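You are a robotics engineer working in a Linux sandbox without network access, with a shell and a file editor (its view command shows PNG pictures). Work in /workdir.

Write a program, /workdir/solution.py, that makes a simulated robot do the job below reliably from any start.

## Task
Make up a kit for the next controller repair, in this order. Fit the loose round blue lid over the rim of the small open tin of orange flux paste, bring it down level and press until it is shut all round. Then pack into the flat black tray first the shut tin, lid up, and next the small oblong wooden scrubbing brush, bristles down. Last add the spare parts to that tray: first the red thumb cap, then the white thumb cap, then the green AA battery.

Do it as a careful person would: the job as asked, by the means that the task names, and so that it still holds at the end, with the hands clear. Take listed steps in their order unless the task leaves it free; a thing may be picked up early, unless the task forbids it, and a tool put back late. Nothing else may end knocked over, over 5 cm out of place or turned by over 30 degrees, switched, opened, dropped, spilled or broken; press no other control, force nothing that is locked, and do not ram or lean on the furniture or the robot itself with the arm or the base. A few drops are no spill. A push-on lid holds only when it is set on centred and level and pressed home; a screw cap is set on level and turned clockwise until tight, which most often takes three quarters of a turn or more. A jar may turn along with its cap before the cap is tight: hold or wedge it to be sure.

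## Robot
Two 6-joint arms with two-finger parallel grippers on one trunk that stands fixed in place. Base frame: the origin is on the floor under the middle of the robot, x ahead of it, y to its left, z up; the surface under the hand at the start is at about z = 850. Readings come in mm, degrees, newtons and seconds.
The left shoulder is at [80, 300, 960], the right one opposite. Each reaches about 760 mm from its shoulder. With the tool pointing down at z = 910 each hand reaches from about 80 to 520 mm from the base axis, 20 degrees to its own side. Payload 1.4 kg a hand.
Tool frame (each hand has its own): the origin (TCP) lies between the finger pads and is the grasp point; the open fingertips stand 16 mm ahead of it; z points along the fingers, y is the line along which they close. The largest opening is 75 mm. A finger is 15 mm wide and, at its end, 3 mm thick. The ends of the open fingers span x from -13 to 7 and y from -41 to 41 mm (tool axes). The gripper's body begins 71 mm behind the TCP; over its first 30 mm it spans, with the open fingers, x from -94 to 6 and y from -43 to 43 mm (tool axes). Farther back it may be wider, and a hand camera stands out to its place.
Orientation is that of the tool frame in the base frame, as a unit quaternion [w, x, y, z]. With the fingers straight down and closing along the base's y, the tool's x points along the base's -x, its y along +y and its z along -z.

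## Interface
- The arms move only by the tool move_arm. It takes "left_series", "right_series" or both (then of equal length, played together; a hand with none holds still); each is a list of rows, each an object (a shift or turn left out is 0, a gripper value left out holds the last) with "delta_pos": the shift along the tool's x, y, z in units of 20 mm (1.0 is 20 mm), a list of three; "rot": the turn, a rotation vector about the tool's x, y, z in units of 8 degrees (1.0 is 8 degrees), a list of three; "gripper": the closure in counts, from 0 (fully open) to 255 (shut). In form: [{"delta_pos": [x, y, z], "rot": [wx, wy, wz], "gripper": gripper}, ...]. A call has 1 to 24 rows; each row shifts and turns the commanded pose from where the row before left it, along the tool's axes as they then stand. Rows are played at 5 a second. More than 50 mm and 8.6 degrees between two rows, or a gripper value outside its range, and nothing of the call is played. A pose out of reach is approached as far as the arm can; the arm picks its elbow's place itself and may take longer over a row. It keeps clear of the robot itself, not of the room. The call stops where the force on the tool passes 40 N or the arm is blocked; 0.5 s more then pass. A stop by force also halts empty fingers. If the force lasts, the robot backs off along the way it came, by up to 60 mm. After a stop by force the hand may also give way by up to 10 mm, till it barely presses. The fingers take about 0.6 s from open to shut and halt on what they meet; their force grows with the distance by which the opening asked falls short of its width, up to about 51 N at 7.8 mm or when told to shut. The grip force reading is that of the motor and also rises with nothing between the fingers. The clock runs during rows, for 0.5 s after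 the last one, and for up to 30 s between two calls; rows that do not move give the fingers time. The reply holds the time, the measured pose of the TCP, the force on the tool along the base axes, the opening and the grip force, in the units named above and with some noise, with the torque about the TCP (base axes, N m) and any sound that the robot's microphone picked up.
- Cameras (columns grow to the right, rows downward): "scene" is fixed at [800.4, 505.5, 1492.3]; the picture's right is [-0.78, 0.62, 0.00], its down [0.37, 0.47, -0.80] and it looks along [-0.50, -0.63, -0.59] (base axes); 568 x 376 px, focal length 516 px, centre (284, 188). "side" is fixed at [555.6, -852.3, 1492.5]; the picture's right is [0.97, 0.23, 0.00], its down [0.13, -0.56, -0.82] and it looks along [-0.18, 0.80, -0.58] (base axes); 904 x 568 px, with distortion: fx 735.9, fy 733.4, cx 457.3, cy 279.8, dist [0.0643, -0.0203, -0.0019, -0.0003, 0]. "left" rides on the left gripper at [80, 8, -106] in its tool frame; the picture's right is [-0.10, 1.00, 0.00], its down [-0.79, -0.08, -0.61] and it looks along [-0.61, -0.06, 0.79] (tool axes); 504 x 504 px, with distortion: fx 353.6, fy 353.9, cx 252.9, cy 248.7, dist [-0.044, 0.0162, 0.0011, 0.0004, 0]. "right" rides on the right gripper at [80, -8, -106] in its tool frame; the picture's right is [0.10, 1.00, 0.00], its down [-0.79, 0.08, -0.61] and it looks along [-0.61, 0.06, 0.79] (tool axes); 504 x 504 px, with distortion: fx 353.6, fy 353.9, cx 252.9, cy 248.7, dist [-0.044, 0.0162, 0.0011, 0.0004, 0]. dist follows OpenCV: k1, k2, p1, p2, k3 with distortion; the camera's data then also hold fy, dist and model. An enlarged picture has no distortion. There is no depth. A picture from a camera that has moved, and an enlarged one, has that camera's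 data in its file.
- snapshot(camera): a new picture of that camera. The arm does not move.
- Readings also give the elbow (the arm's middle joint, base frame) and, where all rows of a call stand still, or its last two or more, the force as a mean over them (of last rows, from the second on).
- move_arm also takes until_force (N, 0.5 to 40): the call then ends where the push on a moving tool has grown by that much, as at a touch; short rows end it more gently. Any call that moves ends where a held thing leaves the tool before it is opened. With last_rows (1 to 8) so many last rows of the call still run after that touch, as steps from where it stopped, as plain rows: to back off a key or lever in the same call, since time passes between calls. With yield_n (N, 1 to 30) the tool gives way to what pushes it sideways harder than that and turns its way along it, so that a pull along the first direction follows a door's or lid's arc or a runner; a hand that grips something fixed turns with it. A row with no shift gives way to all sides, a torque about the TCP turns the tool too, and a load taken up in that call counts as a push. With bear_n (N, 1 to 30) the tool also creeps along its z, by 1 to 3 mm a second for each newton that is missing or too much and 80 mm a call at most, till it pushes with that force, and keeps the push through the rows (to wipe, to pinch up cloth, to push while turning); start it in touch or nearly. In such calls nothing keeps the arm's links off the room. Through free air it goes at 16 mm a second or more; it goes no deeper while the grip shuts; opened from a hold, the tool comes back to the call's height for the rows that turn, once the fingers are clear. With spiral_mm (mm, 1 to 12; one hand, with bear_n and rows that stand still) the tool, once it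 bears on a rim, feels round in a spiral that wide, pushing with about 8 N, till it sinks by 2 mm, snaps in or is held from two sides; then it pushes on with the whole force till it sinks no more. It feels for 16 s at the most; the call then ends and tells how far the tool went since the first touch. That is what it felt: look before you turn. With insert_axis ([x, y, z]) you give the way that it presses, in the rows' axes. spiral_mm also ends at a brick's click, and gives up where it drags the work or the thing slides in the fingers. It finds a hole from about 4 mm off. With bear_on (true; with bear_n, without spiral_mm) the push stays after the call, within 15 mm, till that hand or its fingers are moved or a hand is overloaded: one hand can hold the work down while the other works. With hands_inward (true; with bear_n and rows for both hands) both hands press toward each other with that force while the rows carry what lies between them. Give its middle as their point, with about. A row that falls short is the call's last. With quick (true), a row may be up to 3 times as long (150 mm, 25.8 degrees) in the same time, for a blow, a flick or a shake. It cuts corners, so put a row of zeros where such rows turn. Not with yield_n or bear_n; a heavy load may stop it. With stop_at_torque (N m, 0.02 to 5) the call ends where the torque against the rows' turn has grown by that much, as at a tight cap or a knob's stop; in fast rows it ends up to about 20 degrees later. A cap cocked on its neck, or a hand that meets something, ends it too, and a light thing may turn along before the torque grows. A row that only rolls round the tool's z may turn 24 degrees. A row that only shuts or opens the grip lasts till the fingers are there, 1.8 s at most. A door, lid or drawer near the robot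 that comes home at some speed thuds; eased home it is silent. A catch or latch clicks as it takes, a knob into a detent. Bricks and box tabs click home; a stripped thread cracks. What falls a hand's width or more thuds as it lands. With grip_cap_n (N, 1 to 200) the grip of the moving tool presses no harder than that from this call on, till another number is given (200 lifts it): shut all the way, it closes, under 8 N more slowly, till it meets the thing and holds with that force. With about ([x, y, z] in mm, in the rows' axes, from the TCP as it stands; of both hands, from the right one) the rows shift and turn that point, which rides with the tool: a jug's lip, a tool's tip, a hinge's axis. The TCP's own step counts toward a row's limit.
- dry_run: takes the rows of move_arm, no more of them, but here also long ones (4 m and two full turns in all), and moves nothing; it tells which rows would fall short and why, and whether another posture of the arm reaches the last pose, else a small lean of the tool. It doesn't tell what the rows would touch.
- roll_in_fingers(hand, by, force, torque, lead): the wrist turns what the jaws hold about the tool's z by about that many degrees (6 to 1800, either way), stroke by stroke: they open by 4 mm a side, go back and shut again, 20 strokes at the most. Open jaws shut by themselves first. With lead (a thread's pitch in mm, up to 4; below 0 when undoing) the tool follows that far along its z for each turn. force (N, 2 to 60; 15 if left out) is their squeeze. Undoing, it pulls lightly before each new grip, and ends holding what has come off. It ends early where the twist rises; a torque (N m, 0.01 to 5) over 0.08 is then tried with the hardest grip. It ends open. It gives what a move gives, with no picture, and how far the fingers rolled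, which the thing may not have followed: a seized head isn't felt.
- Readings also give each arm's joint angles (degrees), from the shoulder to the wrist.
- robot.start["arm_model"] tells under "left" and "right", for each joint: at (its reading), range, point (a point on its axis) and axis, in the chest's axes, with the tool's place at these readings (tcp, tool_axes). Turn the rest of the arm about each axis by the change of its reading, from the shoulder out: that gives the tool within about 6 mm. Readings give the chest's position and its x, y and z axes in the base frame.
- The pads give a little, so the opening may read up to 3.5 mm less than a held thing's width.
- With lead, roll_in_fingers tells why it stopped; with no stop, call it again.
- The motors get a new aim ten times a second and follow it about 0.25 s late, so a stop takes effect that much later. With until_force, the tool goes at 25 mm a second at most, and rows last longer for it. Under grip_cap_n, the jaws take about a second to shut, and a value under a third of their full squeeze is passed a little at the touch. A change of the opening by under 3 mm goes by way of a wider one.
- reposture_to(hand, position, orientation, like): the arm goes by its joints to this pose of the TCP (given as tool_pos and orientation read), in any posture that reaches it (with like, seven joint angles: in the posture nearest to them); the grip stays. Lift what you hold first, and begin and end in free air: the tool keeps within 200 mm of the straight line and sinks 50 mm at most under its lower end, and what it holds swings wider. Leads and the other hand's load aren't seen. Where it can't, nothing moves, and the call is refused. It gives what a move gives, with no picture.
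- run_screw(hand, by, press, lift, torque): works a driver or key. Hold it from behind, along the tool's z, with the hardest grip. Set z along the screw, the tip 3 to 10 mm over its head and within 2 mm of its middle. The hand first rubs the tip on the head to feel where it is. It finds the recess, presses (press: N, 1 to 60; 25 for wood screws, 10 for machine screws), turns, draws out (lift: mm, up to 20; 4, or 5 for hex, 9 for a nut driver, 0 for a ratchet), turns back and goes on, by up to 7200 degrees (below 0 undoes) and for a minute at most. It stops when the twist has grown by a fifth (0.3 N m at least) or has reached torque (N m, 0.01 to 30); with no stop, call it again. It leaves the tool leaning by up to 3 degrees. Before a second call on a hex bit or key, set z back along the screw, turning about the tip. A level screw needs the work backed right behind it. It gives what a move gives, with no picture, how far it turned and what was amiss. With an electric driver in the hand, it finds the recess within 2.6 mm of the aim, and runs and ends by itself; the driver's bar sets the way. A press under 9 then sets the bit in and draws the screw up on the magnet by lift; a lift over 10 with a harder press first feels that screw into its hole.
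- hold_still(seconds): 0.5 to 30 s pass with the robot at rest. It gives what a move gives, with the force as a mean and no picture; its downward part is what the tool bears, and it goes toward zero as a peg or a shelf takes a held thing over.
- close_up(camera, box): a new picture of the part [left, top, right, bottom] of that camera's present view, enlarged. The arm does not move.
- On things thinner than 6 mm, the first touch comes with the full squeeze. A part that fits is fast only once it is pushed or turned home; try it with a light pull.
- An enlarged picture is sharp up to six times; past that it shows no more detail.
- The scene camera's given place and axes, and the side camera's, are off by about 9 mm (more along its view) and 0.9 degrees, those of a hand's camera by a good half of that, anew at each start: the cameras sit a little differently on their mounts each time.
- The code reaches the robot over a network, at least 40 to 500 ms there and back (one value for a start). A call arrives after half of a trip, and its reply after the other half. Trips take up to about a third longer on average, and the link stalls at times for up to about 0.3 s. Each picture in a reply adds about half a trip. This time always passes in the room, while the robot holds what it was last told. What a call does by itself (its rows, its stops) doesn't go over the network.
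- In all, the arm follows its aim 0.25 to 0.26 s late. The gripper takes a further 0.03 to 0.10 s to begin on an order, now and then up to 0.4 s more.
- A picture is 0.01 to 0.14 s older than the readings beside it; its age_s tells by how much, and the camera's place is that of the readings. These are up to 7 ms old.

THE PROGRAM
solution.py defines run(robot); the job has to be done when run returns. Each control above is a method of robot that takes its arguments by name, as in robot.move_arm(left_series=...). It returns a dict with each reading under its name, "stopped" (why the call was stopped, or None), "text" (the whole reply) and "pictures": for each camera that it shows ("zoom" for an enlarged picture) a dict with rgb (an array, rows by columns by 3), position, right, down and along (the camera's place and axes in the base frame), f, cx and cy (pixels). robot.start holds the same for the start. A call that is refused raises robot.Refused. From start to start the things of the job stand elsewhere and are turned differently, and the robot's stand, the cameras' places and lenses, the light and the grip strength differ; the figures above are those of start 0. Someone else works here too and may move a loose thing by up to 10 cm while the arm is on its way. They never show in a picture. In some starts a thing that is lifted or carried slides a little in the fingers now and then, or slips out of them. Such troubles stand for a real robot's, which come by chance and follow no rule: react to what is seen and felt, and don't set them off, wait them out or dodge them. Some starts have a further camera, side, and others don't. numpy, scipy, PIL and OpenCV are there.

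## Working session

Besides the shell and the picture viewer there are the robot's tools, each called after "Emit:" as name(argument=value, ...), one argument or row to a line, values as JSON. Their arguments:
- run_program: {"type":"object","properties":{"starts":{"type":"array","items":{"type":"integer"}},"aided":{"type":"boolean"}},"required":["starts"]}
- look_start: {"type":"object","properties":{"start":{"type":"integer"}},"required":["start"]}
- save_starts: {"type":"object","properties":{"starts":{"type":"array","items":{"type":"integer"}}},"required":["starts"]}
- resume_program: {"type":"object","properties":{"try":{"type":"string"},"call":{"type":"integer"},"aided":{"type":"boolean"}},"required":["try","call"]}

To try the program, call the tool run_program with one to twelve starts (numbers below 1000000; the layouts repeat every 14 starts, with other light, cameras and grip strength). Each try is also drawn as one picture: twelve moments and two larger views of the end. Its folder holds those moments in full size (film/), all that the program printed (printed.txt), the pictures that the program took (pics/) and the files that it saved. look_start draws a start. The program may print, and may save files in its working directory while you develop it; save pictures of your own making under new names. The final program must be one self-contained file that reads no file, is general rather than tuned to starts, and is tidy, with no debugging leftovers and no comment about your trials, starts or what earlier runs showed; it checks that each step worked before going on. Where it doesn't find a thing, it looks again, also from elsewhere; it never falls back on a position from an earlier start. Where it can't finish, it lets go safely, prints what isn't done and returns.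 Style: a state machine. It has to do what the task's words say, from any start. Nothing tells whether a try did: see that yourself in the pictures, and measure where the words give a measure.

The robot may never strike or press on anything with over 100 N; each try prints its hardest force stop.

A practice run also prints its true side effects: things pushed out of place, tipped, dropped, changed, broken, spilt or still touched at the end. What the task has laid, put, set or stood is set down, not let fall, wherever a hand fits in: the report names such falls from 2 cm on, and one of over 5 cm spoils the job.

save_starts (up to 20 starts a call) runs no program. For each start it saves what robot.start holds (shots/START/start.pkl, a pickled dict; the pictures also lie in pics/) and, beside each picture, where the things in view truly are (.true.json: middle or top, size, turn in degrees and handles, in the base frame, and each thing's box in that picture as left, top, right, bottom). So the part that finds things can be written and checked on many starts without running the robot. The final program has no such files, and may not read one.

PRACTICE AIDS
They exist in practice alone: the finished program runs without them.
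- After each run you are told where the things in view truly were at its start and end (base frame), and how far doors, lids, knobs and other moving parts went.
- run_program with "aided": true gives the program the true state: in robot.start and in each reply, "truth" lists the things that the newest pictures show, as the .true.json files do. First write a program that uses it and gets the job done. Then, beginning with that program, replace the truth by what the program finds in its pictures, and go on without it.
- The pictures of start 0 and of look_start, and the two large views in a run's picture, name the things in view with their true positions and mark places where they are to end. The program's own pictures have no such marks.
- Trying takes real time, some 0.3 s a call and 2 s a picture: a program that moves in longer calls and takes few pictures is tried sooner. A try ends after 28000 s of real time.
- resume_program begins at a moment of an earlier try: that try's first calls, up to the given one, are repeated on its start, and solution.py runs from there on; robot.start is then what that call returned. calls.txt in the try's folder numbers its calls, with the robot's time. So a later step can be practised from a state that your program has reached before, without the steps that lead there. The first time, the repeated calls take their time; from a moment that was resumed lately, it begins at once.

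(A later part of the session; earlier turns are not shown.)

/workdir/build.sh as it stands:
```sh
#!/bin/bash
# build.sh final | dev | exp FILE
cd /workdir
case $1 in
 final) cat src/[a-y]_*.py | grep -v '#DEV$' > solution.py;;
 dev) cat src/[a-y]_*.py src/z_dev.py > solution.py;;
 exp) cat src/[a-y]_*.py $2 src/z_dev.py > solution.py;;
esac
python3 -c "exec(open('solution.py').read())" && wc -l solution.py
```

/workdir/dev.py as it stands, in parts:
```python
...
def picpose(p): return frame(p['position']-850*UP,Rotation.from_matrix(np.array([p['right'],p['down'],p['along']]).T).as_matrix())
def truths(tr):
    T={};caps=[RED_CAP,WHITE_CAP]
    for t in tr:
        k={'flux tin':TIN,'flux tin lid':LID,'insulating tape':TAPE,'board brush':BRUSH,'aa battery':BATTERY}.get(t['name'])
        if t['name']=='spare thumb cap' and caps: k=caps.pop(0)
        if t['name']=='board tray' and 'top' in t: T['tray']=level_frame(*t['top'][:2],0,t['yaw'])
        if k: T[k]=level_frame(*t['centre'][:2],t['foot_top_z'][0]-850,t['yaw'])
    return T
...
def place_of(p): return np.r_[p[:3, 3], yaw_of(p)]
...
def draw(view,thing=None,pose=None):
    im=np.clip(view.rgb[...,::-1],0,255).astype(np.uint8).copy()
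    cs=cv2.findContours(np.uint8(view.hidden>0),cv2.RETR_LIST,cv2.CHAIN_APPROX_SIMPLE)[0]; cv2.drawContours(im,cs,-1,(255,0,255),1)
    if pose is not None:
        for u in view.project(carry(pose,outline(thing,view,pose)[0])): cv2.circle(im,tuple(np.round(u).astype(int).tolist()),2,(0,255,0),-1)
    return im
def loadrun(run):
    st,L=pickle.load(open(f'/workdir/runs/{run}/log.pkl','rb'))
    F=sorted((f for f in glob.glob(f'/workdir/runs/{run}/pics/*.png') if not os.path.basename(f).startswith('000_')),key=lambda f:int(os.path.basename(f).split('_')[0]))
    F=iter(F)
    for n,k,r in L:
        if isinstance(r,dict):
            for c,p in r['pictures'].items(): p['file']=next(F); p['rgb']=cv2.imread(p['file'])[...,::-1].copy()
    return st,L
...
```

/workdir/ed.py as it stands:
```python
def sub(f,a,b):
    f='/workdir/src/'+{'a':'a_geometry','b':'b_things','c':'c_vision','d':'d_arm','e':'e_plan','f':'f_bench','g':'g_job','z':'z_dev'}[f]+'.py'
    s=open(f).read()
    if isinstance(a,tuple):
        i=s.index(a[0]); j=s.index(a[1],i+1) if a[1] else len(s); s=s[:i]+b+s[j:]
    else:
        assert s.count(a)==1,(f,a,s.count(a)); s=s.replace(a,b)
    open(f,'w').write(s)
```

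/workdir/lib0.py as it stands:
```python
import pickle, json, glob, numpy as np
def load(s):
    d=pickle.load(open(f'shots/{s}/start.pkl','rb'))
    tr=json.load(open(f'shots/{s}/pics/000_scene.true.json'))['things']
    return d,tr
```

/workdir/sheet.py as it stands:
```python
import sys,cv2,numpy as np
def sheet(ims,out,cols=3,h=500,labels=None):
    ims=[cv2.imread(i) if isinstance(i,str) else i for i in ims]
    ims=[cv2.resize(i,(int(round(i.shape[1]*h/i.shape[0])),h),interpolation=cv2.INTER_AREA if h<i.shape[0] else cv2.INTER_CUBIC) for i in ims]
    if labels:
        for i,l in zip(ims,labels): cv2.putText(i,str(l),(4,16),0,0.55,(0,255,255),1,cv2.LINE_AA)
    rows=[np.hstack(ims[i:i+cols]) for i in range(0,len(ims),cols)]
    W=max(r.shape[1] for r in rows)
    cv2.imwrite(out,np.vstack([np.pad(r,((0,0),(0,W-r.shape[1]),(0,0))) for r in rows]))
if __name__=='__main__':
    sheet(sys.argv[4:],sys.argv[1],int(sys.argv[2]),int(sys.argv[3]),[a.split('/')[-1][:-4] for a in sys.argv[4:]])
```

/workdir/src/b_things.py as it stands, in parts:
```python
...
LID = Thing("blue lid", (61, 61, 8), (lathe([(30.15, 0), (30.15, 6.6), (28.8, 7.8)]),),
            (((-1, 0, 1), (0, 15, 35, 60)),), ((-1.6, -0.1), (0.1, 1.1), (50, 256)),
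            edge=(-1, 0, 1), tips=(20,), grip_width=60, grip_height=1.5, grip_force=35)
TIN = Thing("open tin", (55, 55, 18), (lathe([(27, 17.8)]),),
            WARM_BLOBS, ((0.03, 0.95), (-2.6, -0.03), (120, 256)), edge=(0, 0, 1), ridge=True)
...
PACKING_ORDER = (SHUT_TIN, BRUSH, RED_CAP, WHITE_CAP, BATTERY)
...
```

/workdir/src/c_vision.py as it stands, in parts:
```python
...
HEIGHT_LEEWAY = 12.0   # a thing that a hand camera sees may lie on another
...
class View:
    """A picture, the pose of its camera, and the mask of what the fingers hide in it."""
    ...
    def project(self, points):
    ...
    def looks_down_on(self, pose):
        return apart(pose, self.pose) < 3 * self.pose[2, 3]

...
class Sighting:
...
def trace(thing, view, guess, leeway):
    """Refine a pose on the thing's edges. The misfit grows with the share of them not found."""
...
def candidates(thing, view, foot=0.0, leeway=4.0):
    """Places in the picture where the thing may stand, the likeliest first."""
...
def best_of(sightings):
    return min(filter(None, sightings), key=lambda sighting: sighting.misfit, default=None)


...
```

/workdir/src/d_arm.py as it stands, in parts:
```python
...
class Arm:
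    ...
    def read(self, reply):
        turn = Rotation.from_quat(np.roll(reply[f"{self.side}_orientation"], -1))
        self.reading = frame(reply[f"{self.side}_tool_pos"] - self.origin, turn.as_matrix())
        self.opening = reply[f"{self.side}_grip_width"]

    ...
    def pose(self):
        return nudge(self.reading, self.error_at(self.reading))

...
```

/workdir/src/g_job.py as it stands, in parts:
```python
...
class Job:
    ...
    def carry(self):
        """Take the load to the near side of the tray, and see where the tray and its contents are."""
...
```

View /workdir/v/a.png

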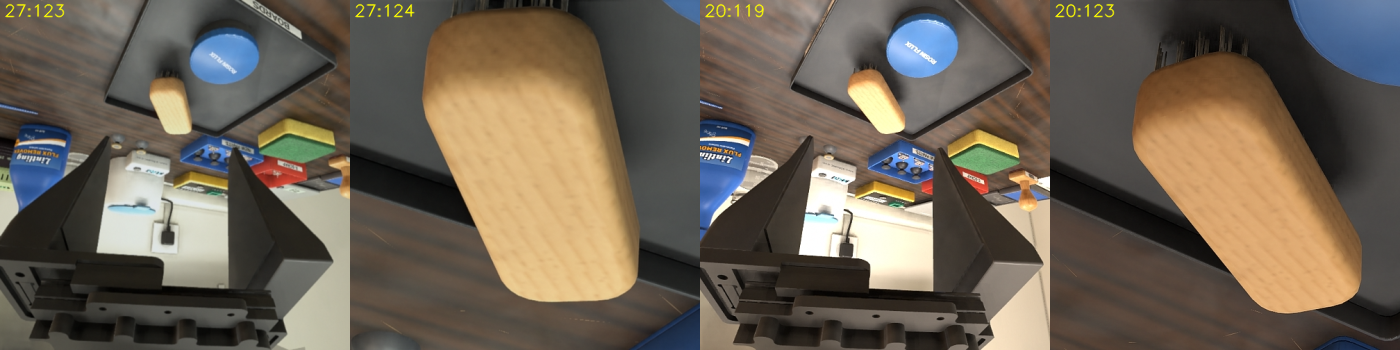

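```bash
cd /workdir; python3 - <<'E'
from ed import sub
sub('e','((6, 12, 22), (6, 12, 15), (-6, 12, 15), (-10, 4, 13.5), (-11.5, 0, 12))','((6, 12, 22), (6, 12, 15), (-6, 12, 14.5), (-10, 4, 12.5), (-10.5, 0, 11))')
sub('c','''def trace(thing, view, guess, leeway):''','''def trace(thing, view, guess, leeway, repeats=2):''')
sub('c','''    return Sighting(pose, spread, (1 - matched / shown.sum()) / 0.35)
''','''    sighting = Sighting(pose, spread, (1 - matched / shown.sum()) / 0.35)
    if repeats and sighting.misfit > 0.3:
        return best_of([sighting, trace(thing, view, pose, leeway, repeats - 1)])
    return sighting
''')
sub('c','[4, 1.5, 6, 1.5, tilt / 2, 1.5])','[4, 1.5, 6, 1.5, tilt / 2, 1.5], repeats=0)')
sub('c','''def best_of(sightings):
    return min(filter(None, sightings), key=lambda sighting: sighting.misfit, default=None)


''','')
sub('c','''def fit_pose(''','''def best_of(sightings):
    return min(filter(None, sightings), key=lambda sighting: sighting.misfit, default=None)


def fit_pose(''')
E
./build.sh dev; cat > e18.py <<'E'
# replay all hand snapshots of runs: is each visible thing among the top candidates, and does measure find it?
from dev import *
import collections
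class R: pass
S=collections.defaultdict(list); bad=[]
for run in sys.argv[1:]:
    st,L=loadrun(run); r0=R(); r0.start=st
    notes=open(f'runs/{run}/notes.txt').read().split('\n')
    import re
    for i,(n,k,r) in enumerate(L):
        if n!='snapshot' or k['camera'] not in('left','right') or L[i+1][0]!='close_up': continue
        seen=[l for l in notes if (m:=re.match(r'\[(\d+)\] seen',l)) and i+2<=int(m[1])<=i+5]
        if not seen: continue
        thing=[t for t in (LID,TIN,*PACKING_ORDER) if 'seen '+t.name in seen[0]][0]
        pos=np.array(re.search(r'\[([^\]]*)\] ',seen[0].split(thing.name)[1])[1].split(),float)
        p=r['pictures'][k['camera']]; view=View(p,picpose(p))
        c=[m for m in candidates(thing,view,0,HEIGHT_LEEWAY) if view.looks_down_on(m.pose)]
        rank=[j for j,m in enumerate(c) if norm(m.pose[:2,3]-pos[:2])<35]
        S[thing.name].append((rank[0] if rank else 9,c[rank[0]].misfit if rank else 9))
        if not rank or rank[0]>0: print(run,i+1,thing.name,rank,[round(float(m.misfit),2) for m in c[:4]])
for k,v in S.items(): v=np.array(v); print(k,len(v),(v[:,0]==0).sum(),np.percentile(v[:,1],[50,90,97])*100)
E
python3 e18.py $(ls runs | grep 017 | head -6) > v/o1.txt & python3 e18.py $(ls runs | grep 017 | tail -6) > v/o2.txt; wait; cat v/o1.txt v/o2.txt
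```

```text
1425 solution.py
017_start15 33 open tin [1] [0.81, 0.83, 1.12, 1.41]
017_start18 34 open tin [1] [0.81, 0.91, 1.15]
017_start19 97 brush [2] [0.63, 0.79, 1.48]
blue lid 13 13 [11.3 15.8 17. ]
open tin 12 10 [29.8 82.6 88.2]
shut tin 30 30 [12.1 21.1 22.8]
brush 25 24 [12.6 27.8 76.2]
red thumb cap 26 26 [24.  29.3 43.8]
white thumb cap 27 27 [18.6 30.2 71.7]
battery 27 27 [22.5 31.9 33.5]
017_start20 119 brush [] [1.18]
017_start20 212 battery [] [0.22]
017_start20 216 battery [] [0.21]
017_start20 240 battery [] [0.18]
017_start20 243 battery [] [0.16]
017_start20 246 white thumb cap [] []
017_start21 34 open tin [1] [0.57, 0.62, 0.64, 0.7]
017_start21 254 battery [1] [0.26, 0.29]
017_start22 34 open tin [4] [0.63, 0.65, 1.04, 1.34]
017_start22 57 open tin [3] [0.71, 0.73, 0.77, 0.91]
017_start23 94 brush [] []
017_start25 34 open tin [1] [0.77, 0.96]
017_start25 230 battery [1, 2] [0.24, 0.33, 0.36]
017_start27 32 open tin [3] [0.4, 0.44, 0.46, 0.67]
blue lid 12 12 [10.8 16.2 22.6]
open tin 15 10 [ 46.6  97.7 128.5]
shut tin 30 30 [11.4 22.9 25.7]
brush 31 29 [ 15.   67.8 900. ]
red thumb cap 26 26 [22.2 29.5 32.3]
white thumb cap 28 27 [ 20.4  31.3 198.5]
battery 26 20 [ 27.8 900.  900. ]
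```

```bash
cd /workdir; cat > e19.py <<'E'
from dev import *
ims=[];lab=[]
for a in sys.argv[1:]:
    run,c,t=a.split(':'); thing=globals()[t]; st,L=loadrun(run); n,k,r=L[int(c)-1]; p=r['pictures'][k['camera']]; view=View(p,picpose(p))
    cs=[m for m in candidates(thing,view,0,HEIGHT_LEEWAY) if view.looks_down_on(m.pose)]
    im=draw(view)
    for j,m in enumerate(cs[:4]):
        cv2.polylines(im,[cv2.convexHull(view.project(carry(m.pose,thing.points)).astype(np.int32))],True,[(0,0,255),(0,255,255),(255,255,0),(255,0,255)][j],1)
    print(a,[(place_of(m.pose).round().tolist(),round(float(m.misfit),2)) for m in cs[:4]],[place_of(v) for k,v in truths(r['truth']).items() if k is thing] if 'truth' in r else '')
    ims.append(im);lab.append(a)
sheet(ims,'v/a.png',3,504,lab)
E
python3 e19.py 017_start21:254:BATTERY 017_start25:230:BATTERY 017_start20:246:WHITE_CAP 017_start23:94:BRUSH 017_start19:97:BRUSH 017_start22:34:TIN
```

```text
017_start21:254:BATTERY [([496.0, 111.0, -8.0, 30.0], 0.26), ([479.0, 102.0, -0.0, 30.0], 0.29)] [array([ 466.,  100.,    0., -146.])]
017_start25:230:BATTERY [([414.0, -59.0, -1.0, 132.0], 0.24), ([402.0, -43.0, 5.0, 131.0], 0.33), ([394.0, -33.0, 9.0, 131.0], 0.36)] [array([389., -19.,   0., 134.])]
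017_start20:246:WHITE_CAP [] [array([561., -41.,   2., 157.])]
017_start23:94:BRUSH [] [array([ 698., -350.,    0., -156.])]
017_start19:97:BRUSH [([813.0, -261.0, 9.0, 35.0], 0.63), ([791.0, -266.0, 6.0, 34.0], 0.79), ([760.0, -273.0, 16.0, 23.0], 1.48)] [array([ 754., -274.,    0.,   24.])]
017_start22:34:TIN [([639.0, -494.0, -1.0, -0.0], 0.63), ([648.0, -485.0, -4.0, 0.0], 0.65), ([600.0, -343.0, 51.0, -0.0], 1.04), ([616.0, -344.0, 46.0, -0.0], 1.34)] [array([ 514., -327.,    0.,  174.])]
```

View /workdir/v/a.png

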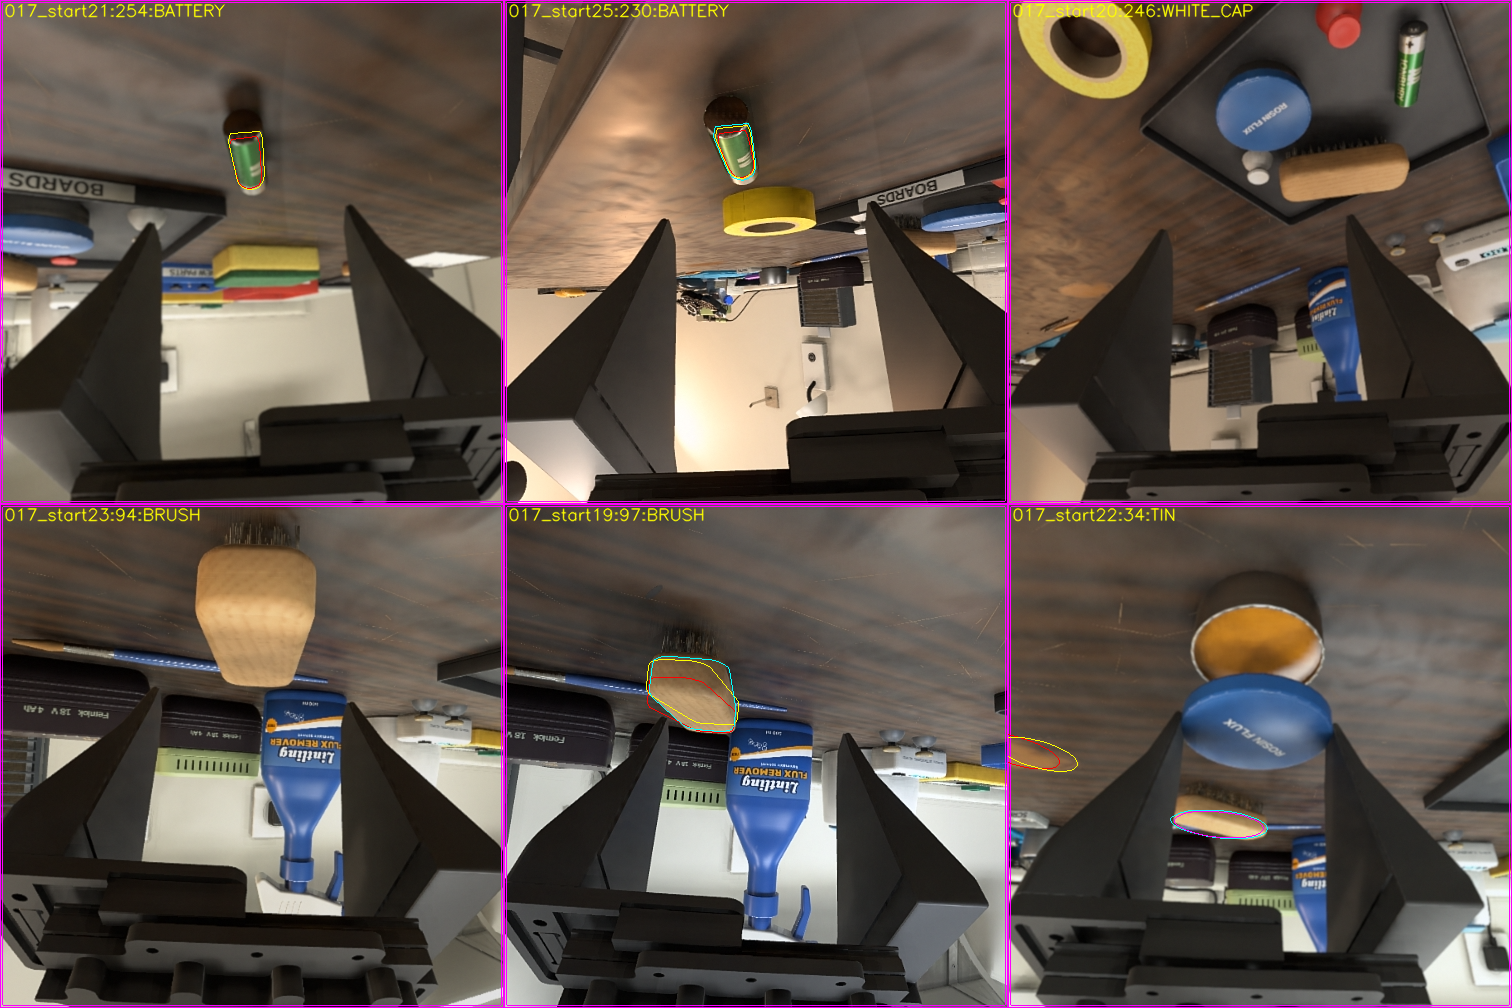

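```bash
cd /workdir && ls && wc -l src/*.py && cat build.sh
```

```text
build.sh
cam0.py
dev.py
e1.py
e10.py
e11.py
e12.py
e13.py
e14.py
e15.py
e16.py
e17.py
e18.py
e19.py
e2.py
e3.py
e4.py
e5.py
e6.py
e7.py
e8.py
e9.py
ed.py
fit0.py
k0.py
lib0.py
n.sh
pics
pv.py
runs
sheet.py
shots
sm.py
solution.py
src
src_v1
start0
t1.py
t10.py
t2.py
t3.py
t4.py
t5.py
t6.py
t7.py
t8.py
t9.py
tl.py
v
x1.py
x2.py
x3.py
x4.py
  111 src/a_geometry.py
   65 src/b_things.py
  273 src/c_vision.py
  331 src/d_arm.py
  184 src/e_plan.py
  148 src/f_bench.py
  263 src/g_job.py
   50 src/z_dev.py
 1425 total
#!/bin/bash
# build.sh final | dev | exp FILE
cd /workdir
case $1 in
 final) cat src/[a-y]_*.py | grep -v '#DEV$' > solution.py;;
 dev) cat src/[a-y]_*.py src/z_dev.py > solution.py;;
 exp) cat src/[a-y]_*.py $2 src/z_dev.py > solution.py;;
esac
python3 -c "exec(open('solution.py').read())" && wc -l solution.py
```

```bash
cd /workdir && cat src/a_*.py src/b_*.py
```

```text
"""Make up the repair kit: shut the flux tin, then pack tin, brush, thumb caps and battery.

Lengths are in mm and angles in degrees; heights are counted from the bench top.
A pose is a 4 x 4 matrix; that of a thing has its origin in the middle of the thing's foot.
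A hold is the pose of a hand in the frame of the thing that it grips.
"""
from collections import Counter
from contextlib import suppress
from dataclasses import dataclass
from enum import Enum, auto
from itertools import chain, pairwise

import cv2
import numpy as np
from numpy.linalg import inv, norm
from scipy.linalg import block_diag
from scipy.spatial.transform import Rotation

# ---------------------------------------------------------------------------- geometry

UP = np.array([0.0, 0.0, 1.0])


def spin(vector):
    return cv2.Rodrigues(np.radians(np.asarray(vector, float)))[0]


def frame(position, axes=np.eye(3)):
    pose = np.zeros(np.shape(position)[:-1] + (4, 4))
    pose[..., :3, :3], pose[..., :3, 3], pose[..., 3, 3] = axes, position, 1
    return pose


def level_frame(x, y, z, yaw=0.0):
    *position, yaw = np.broadcast_arrays(x, y, z, yaw)
    return frame(np.stack(position, -1), Rotation.from_rotvec(yaw[..., None] * UP, degrees=True).as_matrix())


def shifted(poses, x=0.0, y=0.0, z=0.0):
    return frame([x, y, z]) @ poses


def carry(pose, points):
    """Points given in the frame of a pose (or of each of several poses), in the outer frame."""
    return np.asarray(points, float) @ np.swapaxes(pose[..., :3, :3], -1, -2) + (
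        pose[:3, 3] if pose.ndim == 2 else pose[:, None, :3, 3])


def nudge(pose, twist):
    """The pose shifted by twist[:3] and turned about its own origin by twist[3:]."""
    return frame(pose[:3, 3] + twist[:3], spin(twist[3:]) @ pose[:3, :3])


def twist_between(start, goal):
    turn = Rotation.from_matrix(goal[:3, :3] @ start[:3, :3].T).as_rotvec(degrees=True)
    return np.r_[goal[:3, 3] - start[:3, 3], turn]


def unit(vectors):
    return vectors / np.maximum(norm(vectors, axis=-1, keepdims=True), 1e-9)


def angle_between(first, second):
    return np.degrees(np.arccos(np.clip((unit(first) * unit(second)).sum(-1), -1, 1)))


def bearing(vectors):
    return np.degrees(np.arctan2(vectors[..., 1], vectors[..., 0]))


def toward(angles):
    return np.stack([np.cos(np.radians(angles)), np.sin(np.radians(angles))], -1)


def wrap(angles, period=360.0):
    return (angles + period / 2) % period - period / 2


def yaw_of(pose):
    return bearing(pose[:3, 0])


def on_floor(pose, height=0.0):
    return level_frame(*pose[:2, 3], height, yaw_of(pose))


def tilt_of(pose):
    return angle_between(pose[:3, 2], UP)


def apart(first, second):
    return norm(first[:2, 3] - second[:2, 3])


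def grid(*axes):
    return np.stack(np.meshgrid(*axes, indexing="ij"), -1).reshape(-1, len(axes)).astype(float)


def lathe(profile, steps=64):
    """Points on a body of revolution about z, from (radius, height) pairs."""
    ring = toward(np.arange(steps) * 360 / steps)
    return np.vstack([np.c_[radius * ring, np.full(steps, height)] for radius, height in profile])


def rounded_block(length, width, corner, profile):
    """Points on a block with round corners, from (inset, height) pairs."""
    points = lathe([(corner - inset, height) for inset, height in profile], 32) @ spin(UP * 180 / 32)
    points[:, :2] += np.sign(points[:, :2]) * [length / 2 - corner, width / 2 - corner]
    return points


# ---------------------------------------------------------------------------- the things


@dataclass(frozen=True, eq=False)
class Thing:
    name: str
    size: tuple           # length, width and height
    parts: tuple          # convex point sets that make up the coloured outline
    blobs: tuple          # (RGB weights, thresholds) that cut it out of a picture
    colour: tuple         # bounds on log(R / G), log(B / G) and the brightest channel
    edge: tuple = None    # RGB weights in which its outline is sharp, if it is
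    ridge: bool = False   # the outline is a thin bright line instead of a step
    seam: float = 0.0     # width of gaps in its colour that belong to it
    tips: tuple = ()      # tilts at which it may come to rest after a slip
    grip_width: float = 0.0
    grip_height: float = 0.0   # of the fingertips over its foot
    grip_force: float = 15.0

    @property
    def oblong(self):
        return self.size[0] > self.size[1]

    @property
    def points(self):
        return np.vstack(self.parts)


CAP_PARTS = (lathe([(12.5, 0), (11.55, 3.05), (9.75, 6.1), (7.4, 9.0), (4.5, 10.5)], 32),
             lathe([(7.7, 15.3), (8.75, 17.35), (8, 19)], 32))
SLEEVE = lathe([(7.1, -19.5), (7.1, 19.5)], 24)[:, ::-1] + 7.1 * UP
WARM_BLOBS = (((1, 0, 0), (110, 140, 170, 200, 230)), ((1, 0, -1), (60, 85, 110, 150)))
LID_SEAT = 14.0   # height of the lid's lower edge on the shut tin
LID_BORE = 28.6   # its inner radius

LID = Thing("blue lid", (61, 61, 8), (lathe([(30.15, 0), (30.15, 6.6), (28.8, 7.8)]),),
            (((-1, 0, 1), (0, 15, 35, 60)),), ((-1.6, -0.1), (0.1, 1.1), (50, 256)),
            edge=(-1, 0, 1), tips=(20,), grip_width=60, grip_height=1.5, grip_force=35)
TIN = Thing("open tin", (55, 55, 18), (lathe([(27, 17.8)]),),
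            WARM_BLOBS, ((0.03, 0.95), (-2.6, -0.03), (120, 256)), edge=(0, 0, 1), ridge=True)
SHUT_TIN = Thing("shut tin", (61, 61, 22), (LID.parts[0] + LID_SEAT * UP,), LID.blobs, LID.colour,
                 edge=LID.edge, tips=(20,), grip_width=60, grip_height=6.0, grip_force=25)
BRUSH = Thing("brush", (95, 36, 34),
              (rounded_block(95, 36, 12.2, [(0.4, 16.6), (0, 18.2), (0, 30.2), (1.4, 32.9), (4.5, 34)]),),
              WARM_BLOBS, ((0.05, 0.6), (-0.85, -0.15), (120, 256)),
              edge=(1, 0.3, -0.6), tips=(14,), grip_width=36, grip_height=15.0, grip_force=25)
RED_CAP = Thing("red thumb cap", (25, 25, 19), CAP_PARTS,
                (((1, -2, 1), (30, 50, 75, 100)),), ((0.55, 2.2), (-0.5, 0.3), (80, 256)),
                edge=(1, -1, 0), seam=4, tips=(102, 170), grip_width=17, grip_height=9.0)
WHITE_CAP = Thing("white thumb cap", (25, 25, 19), CAP_PARTS,
                  (((0, 0.5, 0.5), (95, 115, 135, 160, 185, 210)),), ((-0.15, 0.25), (-0.3, 0.15), (130, 256)),
                  edge=(0, 0.5, 0.5), seam=4, tips=(102, 170), grip_width=17, grip_height=9.0)
BATTERY = Thing("battery", (60, 14.2, 14.2), (SLEEVE[SLEEVE[:, 2] > 3],),
                (((-0.7, 1, -0.3), (5, 10, 18)),), ((-1.6, -0.1), (-2.0, -0.15), (25, 256)),
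                seam=8, grip_width=14.2, grip_height=2.0)
TAPE = Thing("tape roll", (62, 62, 19), (lathe([(31, 0), (31, 19)]),),
             (((-0.3, 1.3, -1), (35, 55, 80, 110)),), ((-0.08, 0.33), (-3.0, -0.45), (120, 256)),
             edge=(0.5, 0.5, -1))
PACKING_ORDER = (SHUT_TIN, BRUSH, RED_CAP, WHITE_CAP, BATTERY)

TRAY_HALF = np.array([90.0, 95.0])
TRAY_WALL, TRAY_HEIGHT, TRAY_FLOOR = 3.0, 12.0, 2.0
WORK_AREA = np.array([[200.0, -620.0], [860.0, 420.0]])
SWEEP = grid(np.arange(-480, 330, 200), [340, 510, 680])[:, ::-1]   # points from which all of it is seen
```

```bash
cd /workdir && cat src/c_*.py
```

```text
# ---------------------------------------------------------------------------- seeing

HEIGHT_LEEWAY = 12.0   # a thing that a hand camera sees may lie on another


def sample(image, pixels, outside=0.0):
    pixels = np.clip(pixels, -1e4, 1e4).astype(np.float32)
    values = cv2.remap(image, pixels.reshape(len(pixels), -1, 2), None, cv2.INTER_LINEAR,
                       borderValue=[outside] * 4)
    return values.reshape(pixels.shape[:-1] + image.shape[2:])


class View:
    """A picture, the pose of its camera, and the mask of what the fingers hide in it."""

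    def __init__(self, picture, pose):
        self.rgb = picture["rgb"].astype(np.float32)
        self.pose = pose
        self.focal = np.array([picture["f"], picture.get("fy", picture["f"])])
        self.centre = np.array([picture["cx"], picture["cy"]]) - 0.5
        self.distortion = picture.get("dist")
        self.extent = np.array(self.rgb.shape[1::-1])
        self.hidden = np.ones(self.rgb.shape[:2], np.float32)
        self.hidden[3:-3, 3:-3] = 0

    def project(self, points):
        local = (points - self.pose[:3, 3]) @ self.pose[:3, :3]
        flat = local[..., :2] / np.maximum(local[..., 2:], 1.0)
        if self.distortion is not None:
            k1, k2, p1, p2, k3 = self.distortion
            x, y = np.moveaxis(np.clip(flat, -1, 1), -1, 0)
            r = x * x + y * y
            flat = flat * (1 + r * (k1 + r * (k2 + r * k3)))[..., None] + np.stack(
                [2 * p1 * x * y + p2 * (r + 2 * x * x), 2 * p2 * x * y + p1 * (r + 2 * y * y)], -1)
        return flat * self.focal + self.centre

    def cast(self, pixel, height):
        """Roughly where the ray through a pixel comes down to a height."""
        ray = self.pose[:3, :3] @ np.r_[(pixel - self.centre) / self.focal, 1]
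        return self.pose[:3, 3] + ray * (height - self.pose[2, 3]) / min(ray[2], -1e-3)

    def scale(self, point):
        """Pixels per mm at a point."""
        return self.focal[0] / max((point - self.pose[:3, 3]) @ self.pose[:3, 2], 20.0)

    def looks_down_on(self, pose):
        return apart(pose, self.pose) < 3 * self.pose[2, 3]

    def hide(self, points, margin):
        """Mark what lies behind a convex body as not to be seen."""
        hull = cv2.convexHull(np.clip(self.project(points), -2e4, 2e4).round().astype(np.int32))
        cv2.fillConvexPoly(self.hidden, hull, 1.0)
        cv2.polylines(self.hidden, [hull], True, 1.0, 1 + int(2 * margin * min(map(self.scale, points))))

    def shows(self, pixels):
        return sample(self.hidden, pixels, 1.0) < 0.01

    def channel(self, weights):
        return cv2.GaussianBlur(self.rgb @ np.float32(weights), (0, 0), 0.7)

    def box_round(self, points, margin):
        pixels = self.project(points)
        margin = margin * self.scale(points.mean(0))
        box = np.clip([pixels.min(0) - margin, pixels.max(0) + margin], 0, self.extent).astype(int)
        return box.ravel().tolist() if (box[1] - box[0]).min() >= 12 else None


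@dataclass
class Sighting:
    pose: np.ndarray
    spread: np.ndarray    # covariance of the pose
    misfit: float         # under 1 where the match is good


def best_of(sightings):
    return min(filter(None, sightings), key=lambda sighting: sighting.misfit, default=None)


def fit_pose(view, pose, points, normals, targets, prior, leeway, noise):
    """One robust step that brings model points onto target pixels along the given normals."""
    world = carry(pose, points)
    pixels = view.project(world)
    moves = [*np.eye(3), *(np.cross(np.radians(axis), world - pose[:3, 3]) for axis in np.eye(3))]
    slopes = np.stack([((view.project(world + 0.1 * move) - pixels) * normals).sum(1) * 10 for move in moves], 1)
    gaps = ((targets - pixels) * normals).sum(1)
    springs = np.kron(np.eye(2), on_floor(prior)[:3, :3]) / leeway
    stiffness, pull = springs @ springs.T, twist_between(pose, prior)
    step = np.zeros(6)
    for _ in range(5):
        left = gaps - slopes @ step
        width = max(noise, 1.5 * np.median(abs(left)))
        weighted = slopes.T * (12 / len(gaps) / noise ** 2 / (1 + (left / width) ** 2) ** 2)
        spread = inv(weighted @ slopes + stiffness)
        step = spread @ (weighted @ gaps + stiffness @ pull)
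    return nudge(pose, step), spread, gaps - slopes @ step


def find_edges(image, pixels, normals, reach, ridge=0.0):
    """The sharpest outward drop (or bright line) along each normal, and its strength."""
    lag = max(2, round(2 * ridge))
    steps = np.arange(-round(2 * reach) - lag, round(2 * reach) + lag + 1) / 2
    probes = pixels[:, None] + normals[:, None] * steps[:, None]
    sideways = (normals[:, ::-1] * [-1.5, 1.5])[:, None]
    profile = sum(sample(image, probes + side * sideways) for side in (-1, 0, 1)) / 3
    inner, middle, outer = profile[:, :-2 * lag], profile[:, lag:-lag], profile[:, 2 * lag:]
    response = middle - np.maximum(inner, outer) if ridge else inner - outer
    best = np.clip(response.argmax(1), 1, response.shape[1] - 2)
    before, peak, after = (response[np.arange(len(best)), best + k] for k in (-1, 0, 1))
    fraction = np.clip(0.5 * (before - after) / np.minimum(before - 2 * peak + after, -1e-6), -1, 1)
    return pixels + normals * (steps[lag + best] + fraction / 2)[:, None], peak


def outline(thing, view, pose, count=72):
    """Model points along the thing's silhouette, with their outward normals in the picture."""
    hulls = []
    for part in thing.parts:
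        pixels = view.project(carry(pose, part)).astype(np.float32)
        order = cv2.convexHull(pixels, returnPoints=False)[:, 0]
        order = np.r_[order, order[0]]
        hulls.append((part[order], pixels[order]))
    points, normals = [], []
    for corners, pixels in hulls:
        sides = np.diff(pixels, axis=0)
        run = np.r_[0, np.cumsum(norm(sides, axis=1) + 1e-4)]
        stops = (np.arange(count) + 0.5) * run[-1] / count
        along = np.stack([np.interp(stops, run, column) for column in corners.T], 1)
        free = [all(cv2.pointPolygonTest(other, tuple(pixel), True) < -0.02 * run[-1]
                    for _, other in hulls if other is not pixels)
                for pixel in view.project(carry(pose, along))]
        points.append(along[free])
        normals.append((unit(sides[np.searchsorted(run, stops) - 1])[:, ::-1] * [1, -1])[free])
    return np.vstack(points), np.vstack(normals)


def trace(thing, view, guess, leeway, repeats=2):
    """Refine a pose on the thing's edges. The misfit grows with the share of them not found."""
    image, scale, pose = view.channel(thing.edge), view.scale(guess[:3, 3]), guess
    for reach in (3.5, 2.5, 1.5, 0.8, 0.5):
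        points, normals = outline(thing, view, pose)
        pixels = view.project(carry(pose, points))
        targets, strength = find_edges(image, pixels, normals, max(2.0, reach * scale), 0.9 * scale * thing.ridge)
        shown = view.shows(pixels) & view.shows(targets)
        found = shown & (strength > 4)
        if found.sum() < max(12, 0.25 * len(points)):
            return None
        pose, spread, left = fit_pose(view, pose, points[found], normals[found], targets[found],
                                      guess, leeway, max(0.6, 0.15 * reach * scale))
    matched = (abs(left) < max(1.0, 0.012 * thing.size[0] * scale)).sum()
    sighting = Sighting(pose, spread, (1 - matched / shown.sum()) / 0.35)
    if repeats and sighting.misfit > 0.3:
        return best_of([sighting, trace(thing, view, pose, leeway, repeats - 1)])
    return sighting


def blobs_of(thing, view, foot):
    """Patches of about the thing's size and colour: their place, hull and how well they fill it."""
    points = thing.points
    middle = points[:, 2].mean()
    scale = max(view.scale(view.cast(view.extent * [0.5, row], foot + middle)) for row in (0.3, 0.5))
    width, operation = (thing.seam, cv2.MORPH_CLOSE) if thing.seam else (1.6, cv2.MORPH_OPEN)
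    kernel = cv2.getStructuringElement(cv2.MORPH_ELLIPSE, (min(int(width * scale), 60) | 1,) * 2)
    for weights, thresholds in thing.blobs:
        image = view.channel(weights)
        for threshold in thresholds:
            mask = np.uint8(image > threshold)
            cleaned = cv2.morphologyEx(mask, operation, kernel)
            for contour in cv2.findContours(cleaned, cv2.RETR_LIST, cv2.CHAIN_APPROX_SIMPLE)[0]:
                area = -cv2.contourArea(contour, True)
                if area < 10:
                    continue
                hull = cv2.convexHull(contour)[:, 0]
                place = view.cast((hull.min(0) + hull.max(0)) / 2, foot + middle) - middle * UP
                if (place[:2] < WORK_AREA[0]).any() or (place[:2] > WORK_AREA[1]).any():
                    continue
                expected = cv2.contourArea(cv2.convexHull(view.project(points + place).astype(np.float32)))
                if not 0.25 * expected < area < 2.2 * expected:
                    continue
                inside = cv2.drawContours(np.zeros_like(mask), [contour], 0, 1, -1) & mask
                r, g, b = np.median(view.rgb[inside > 0], axis=0) + 4
                tint = np.log(r / g), np.log(b / g), max(r, g, b) - 4
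                if all(low <= value <= high for value, (low, high) in zip(tint, thing.colour)):
                    yield place, hull.astype(float), area / cv2.contourArea(hull)


def match_hull(thing, view, place, hull, fill, leeway):
    """Fit the thing's convex outline to that of a patch."""
    points, directions = thing.points, toward(np.arange(0, 360, 15.0))
    targets = hull[(hull @ directions.T).argmax(0)] + 0.5 * directions
    shown = view.shows(targets)
    if shown.sum() < 9:
        return None
    yaw = 0.0
    if thing.oblong:
        def shape_gap(angle):
            reach = (view.project(carry(level_frame(*place, angle), points)) @ directions.T).max(0)
            gaps = reach - (targets * directions).sum(1)
            return norm(gaps[:12] + gaps[12:])
        yaw = min(range(0, 180, 10), key=shape_gap)
    pose = prior = level_frame(*place, yaw)
    noise = 0.4 + (0.02 if thing.edge else 0.04) * thing.size[0] * view.scale(place)
    for _ in range(3):
        extremes = points[(view.project(carry(pose, points)) @ directions.T).argmax(0)]
        pose, spread, left = fit_pose(view, pose, extremes[shown], directions[shown], targets[shown],
                                      prior, [99, 99, leeway, 0.3, 0.3, 30 if thing.oblong else 0.1], noise)
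    misfit = np.sqrt(np.mean(left ** 2)) / noise / 2 + (1 - fill) + (1 - shown.mean()) / 2
    return Sighting(pose, spread, misfit)


def candidates(thing, view, foot=0.0, leeway=4.0):
    """Places in the picture where the thing may stand, the likeliest first."""
    matches = (match_hull(thing, view, *blob, leeway) for blob in blobs_of(thing, view, foot))
    distinct = []
    for match in sorted(filter(None, matches), key=lambda match: match.misfit):
        if match.misfit < 1.5 and all(apart(match.pose, other.pose) > 12 for other in distinct):
            distinct.append(match)
    return distinct


def measure(thing, view, guess, tilt=6.0, held=False):
    """The pose of a thing near a guess that may be tilted off by about so much, or None."""
    if not thing.edge:
        found = [match for match in candidates(thing, view, guess[2, 3], HEIGHT_LEEWAY)
                 if apart(match.pose, guess) < 25]
    elif thing.oblong and held:
        found = [trace(thing, view, guess, [4, 1.5, 6, 1.5, tilt / 2, 1.5], repeats=0)]
    else:
        found = [trace(thing, view, guess, [99, 99, HEIGHT_LEEWAY, tilt, tilt, 30 if thing.oblong else tilt])]
    return found[0] if found and found[0] and found[0].misfit < (0.5 if held else 1) else None


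def measure_tipped(thing, view, guess):
    """The pose of a thing near a guess that leans on something or has fallen over, or None."""
    middle = level_frame(0, 0, thing.points[:, 2].mean())
    turns = [np.r_[0, 0, 0, tilt * toward(side), 0] for tilt in thing.tips for side in range(0, 360, 30)]
    return best_of(measure(thing, view, nudge(guess @ middle, turn) @ inv(middle), 15.0) for turn in turns)


def find_tray(view, centre, span, yaws, step):
    """The best fit of four dark walls round a grey floor: its pose and the evidence for each wall."""
    logs = np.log(cv2.GaussianBlur(view.rgb, (0, 0), 0.6) + 6)
    image = np.dstack([logs.mean(2), logs[..., 0] - logs[..., 2], view.hidden])
    inner = int(span / step)
    outer = inner + int(TRAY_HALF.max() / step) + 1
    ticks = np.arange(-outer, outer + 1) * step
    cells = grid(ticks, ticks, [0]).reshape(len(ticks), len(ticks), 3).astype(np.float32)
    best = (-np.inf, None, None)
    for yaw in yaws:
        origin = level_frame(*centre, 0, yaw)
        ground = carry(origin, cells)
        pixels = view.project(ground)
        walls = []
        for axis in (0, 1):
            slope = np.gradient(pixels, step, axis=axis)
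            overhang = (ground - view.pose[:3, 3]) @ origin[:3, axis] * TRAY_HEIGHT / (view.pose[2, 3] - TRAY_HEIGHT)
            length = int(1.8 * TRAY_HALF[1 - axis] / step) | 1
            for side in (-1, 1):
                low, high = np.minimum(side * overhang, 0) - TRAY_WALL, np.maximum(side * overhang, 0)
                floor, wall, bench = (sample(image, pixels + slope * (side * offset)[..., None], 1.0)
                                      for offset in (low - 4, (low + high) / 2, high + 4))
                evidence = (np.clip((np.minimum(floor[..., 0], bench[..., 0] + 0.1) - wall[..., 0]) / 0.3, -0.5, 1)
                            + np.clip((bench[..., 1] - np.maximum(floor[..., 1], wall[..., 1])) / 0.12, -0.5, 1)) / 2
                evidence *= floor[..., 2] + bench[..., 2] < 0.01
                evidence = cv2.blur(evidence, (length, 1) if axis == 0 else (1, length))
                evidence = np.roll(evidence, -side * round(TRAY_HALF[axis] / step), axis)
                walls.append(evidence[outer - inner:outer + inner + 1, outer - inner:outer + inner + 1])
        total = sum(walls)
        cell = np.unravel_index(total.argmax(), total.shape)
        if total[cell] > best[0]:
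            shift = level_frame(*(np.array(cell) - inner) * step, 0)
            best = (total[cell], origin @ shift, np.array([wall[cell] for wall in walls]))
    return best[1:]
```

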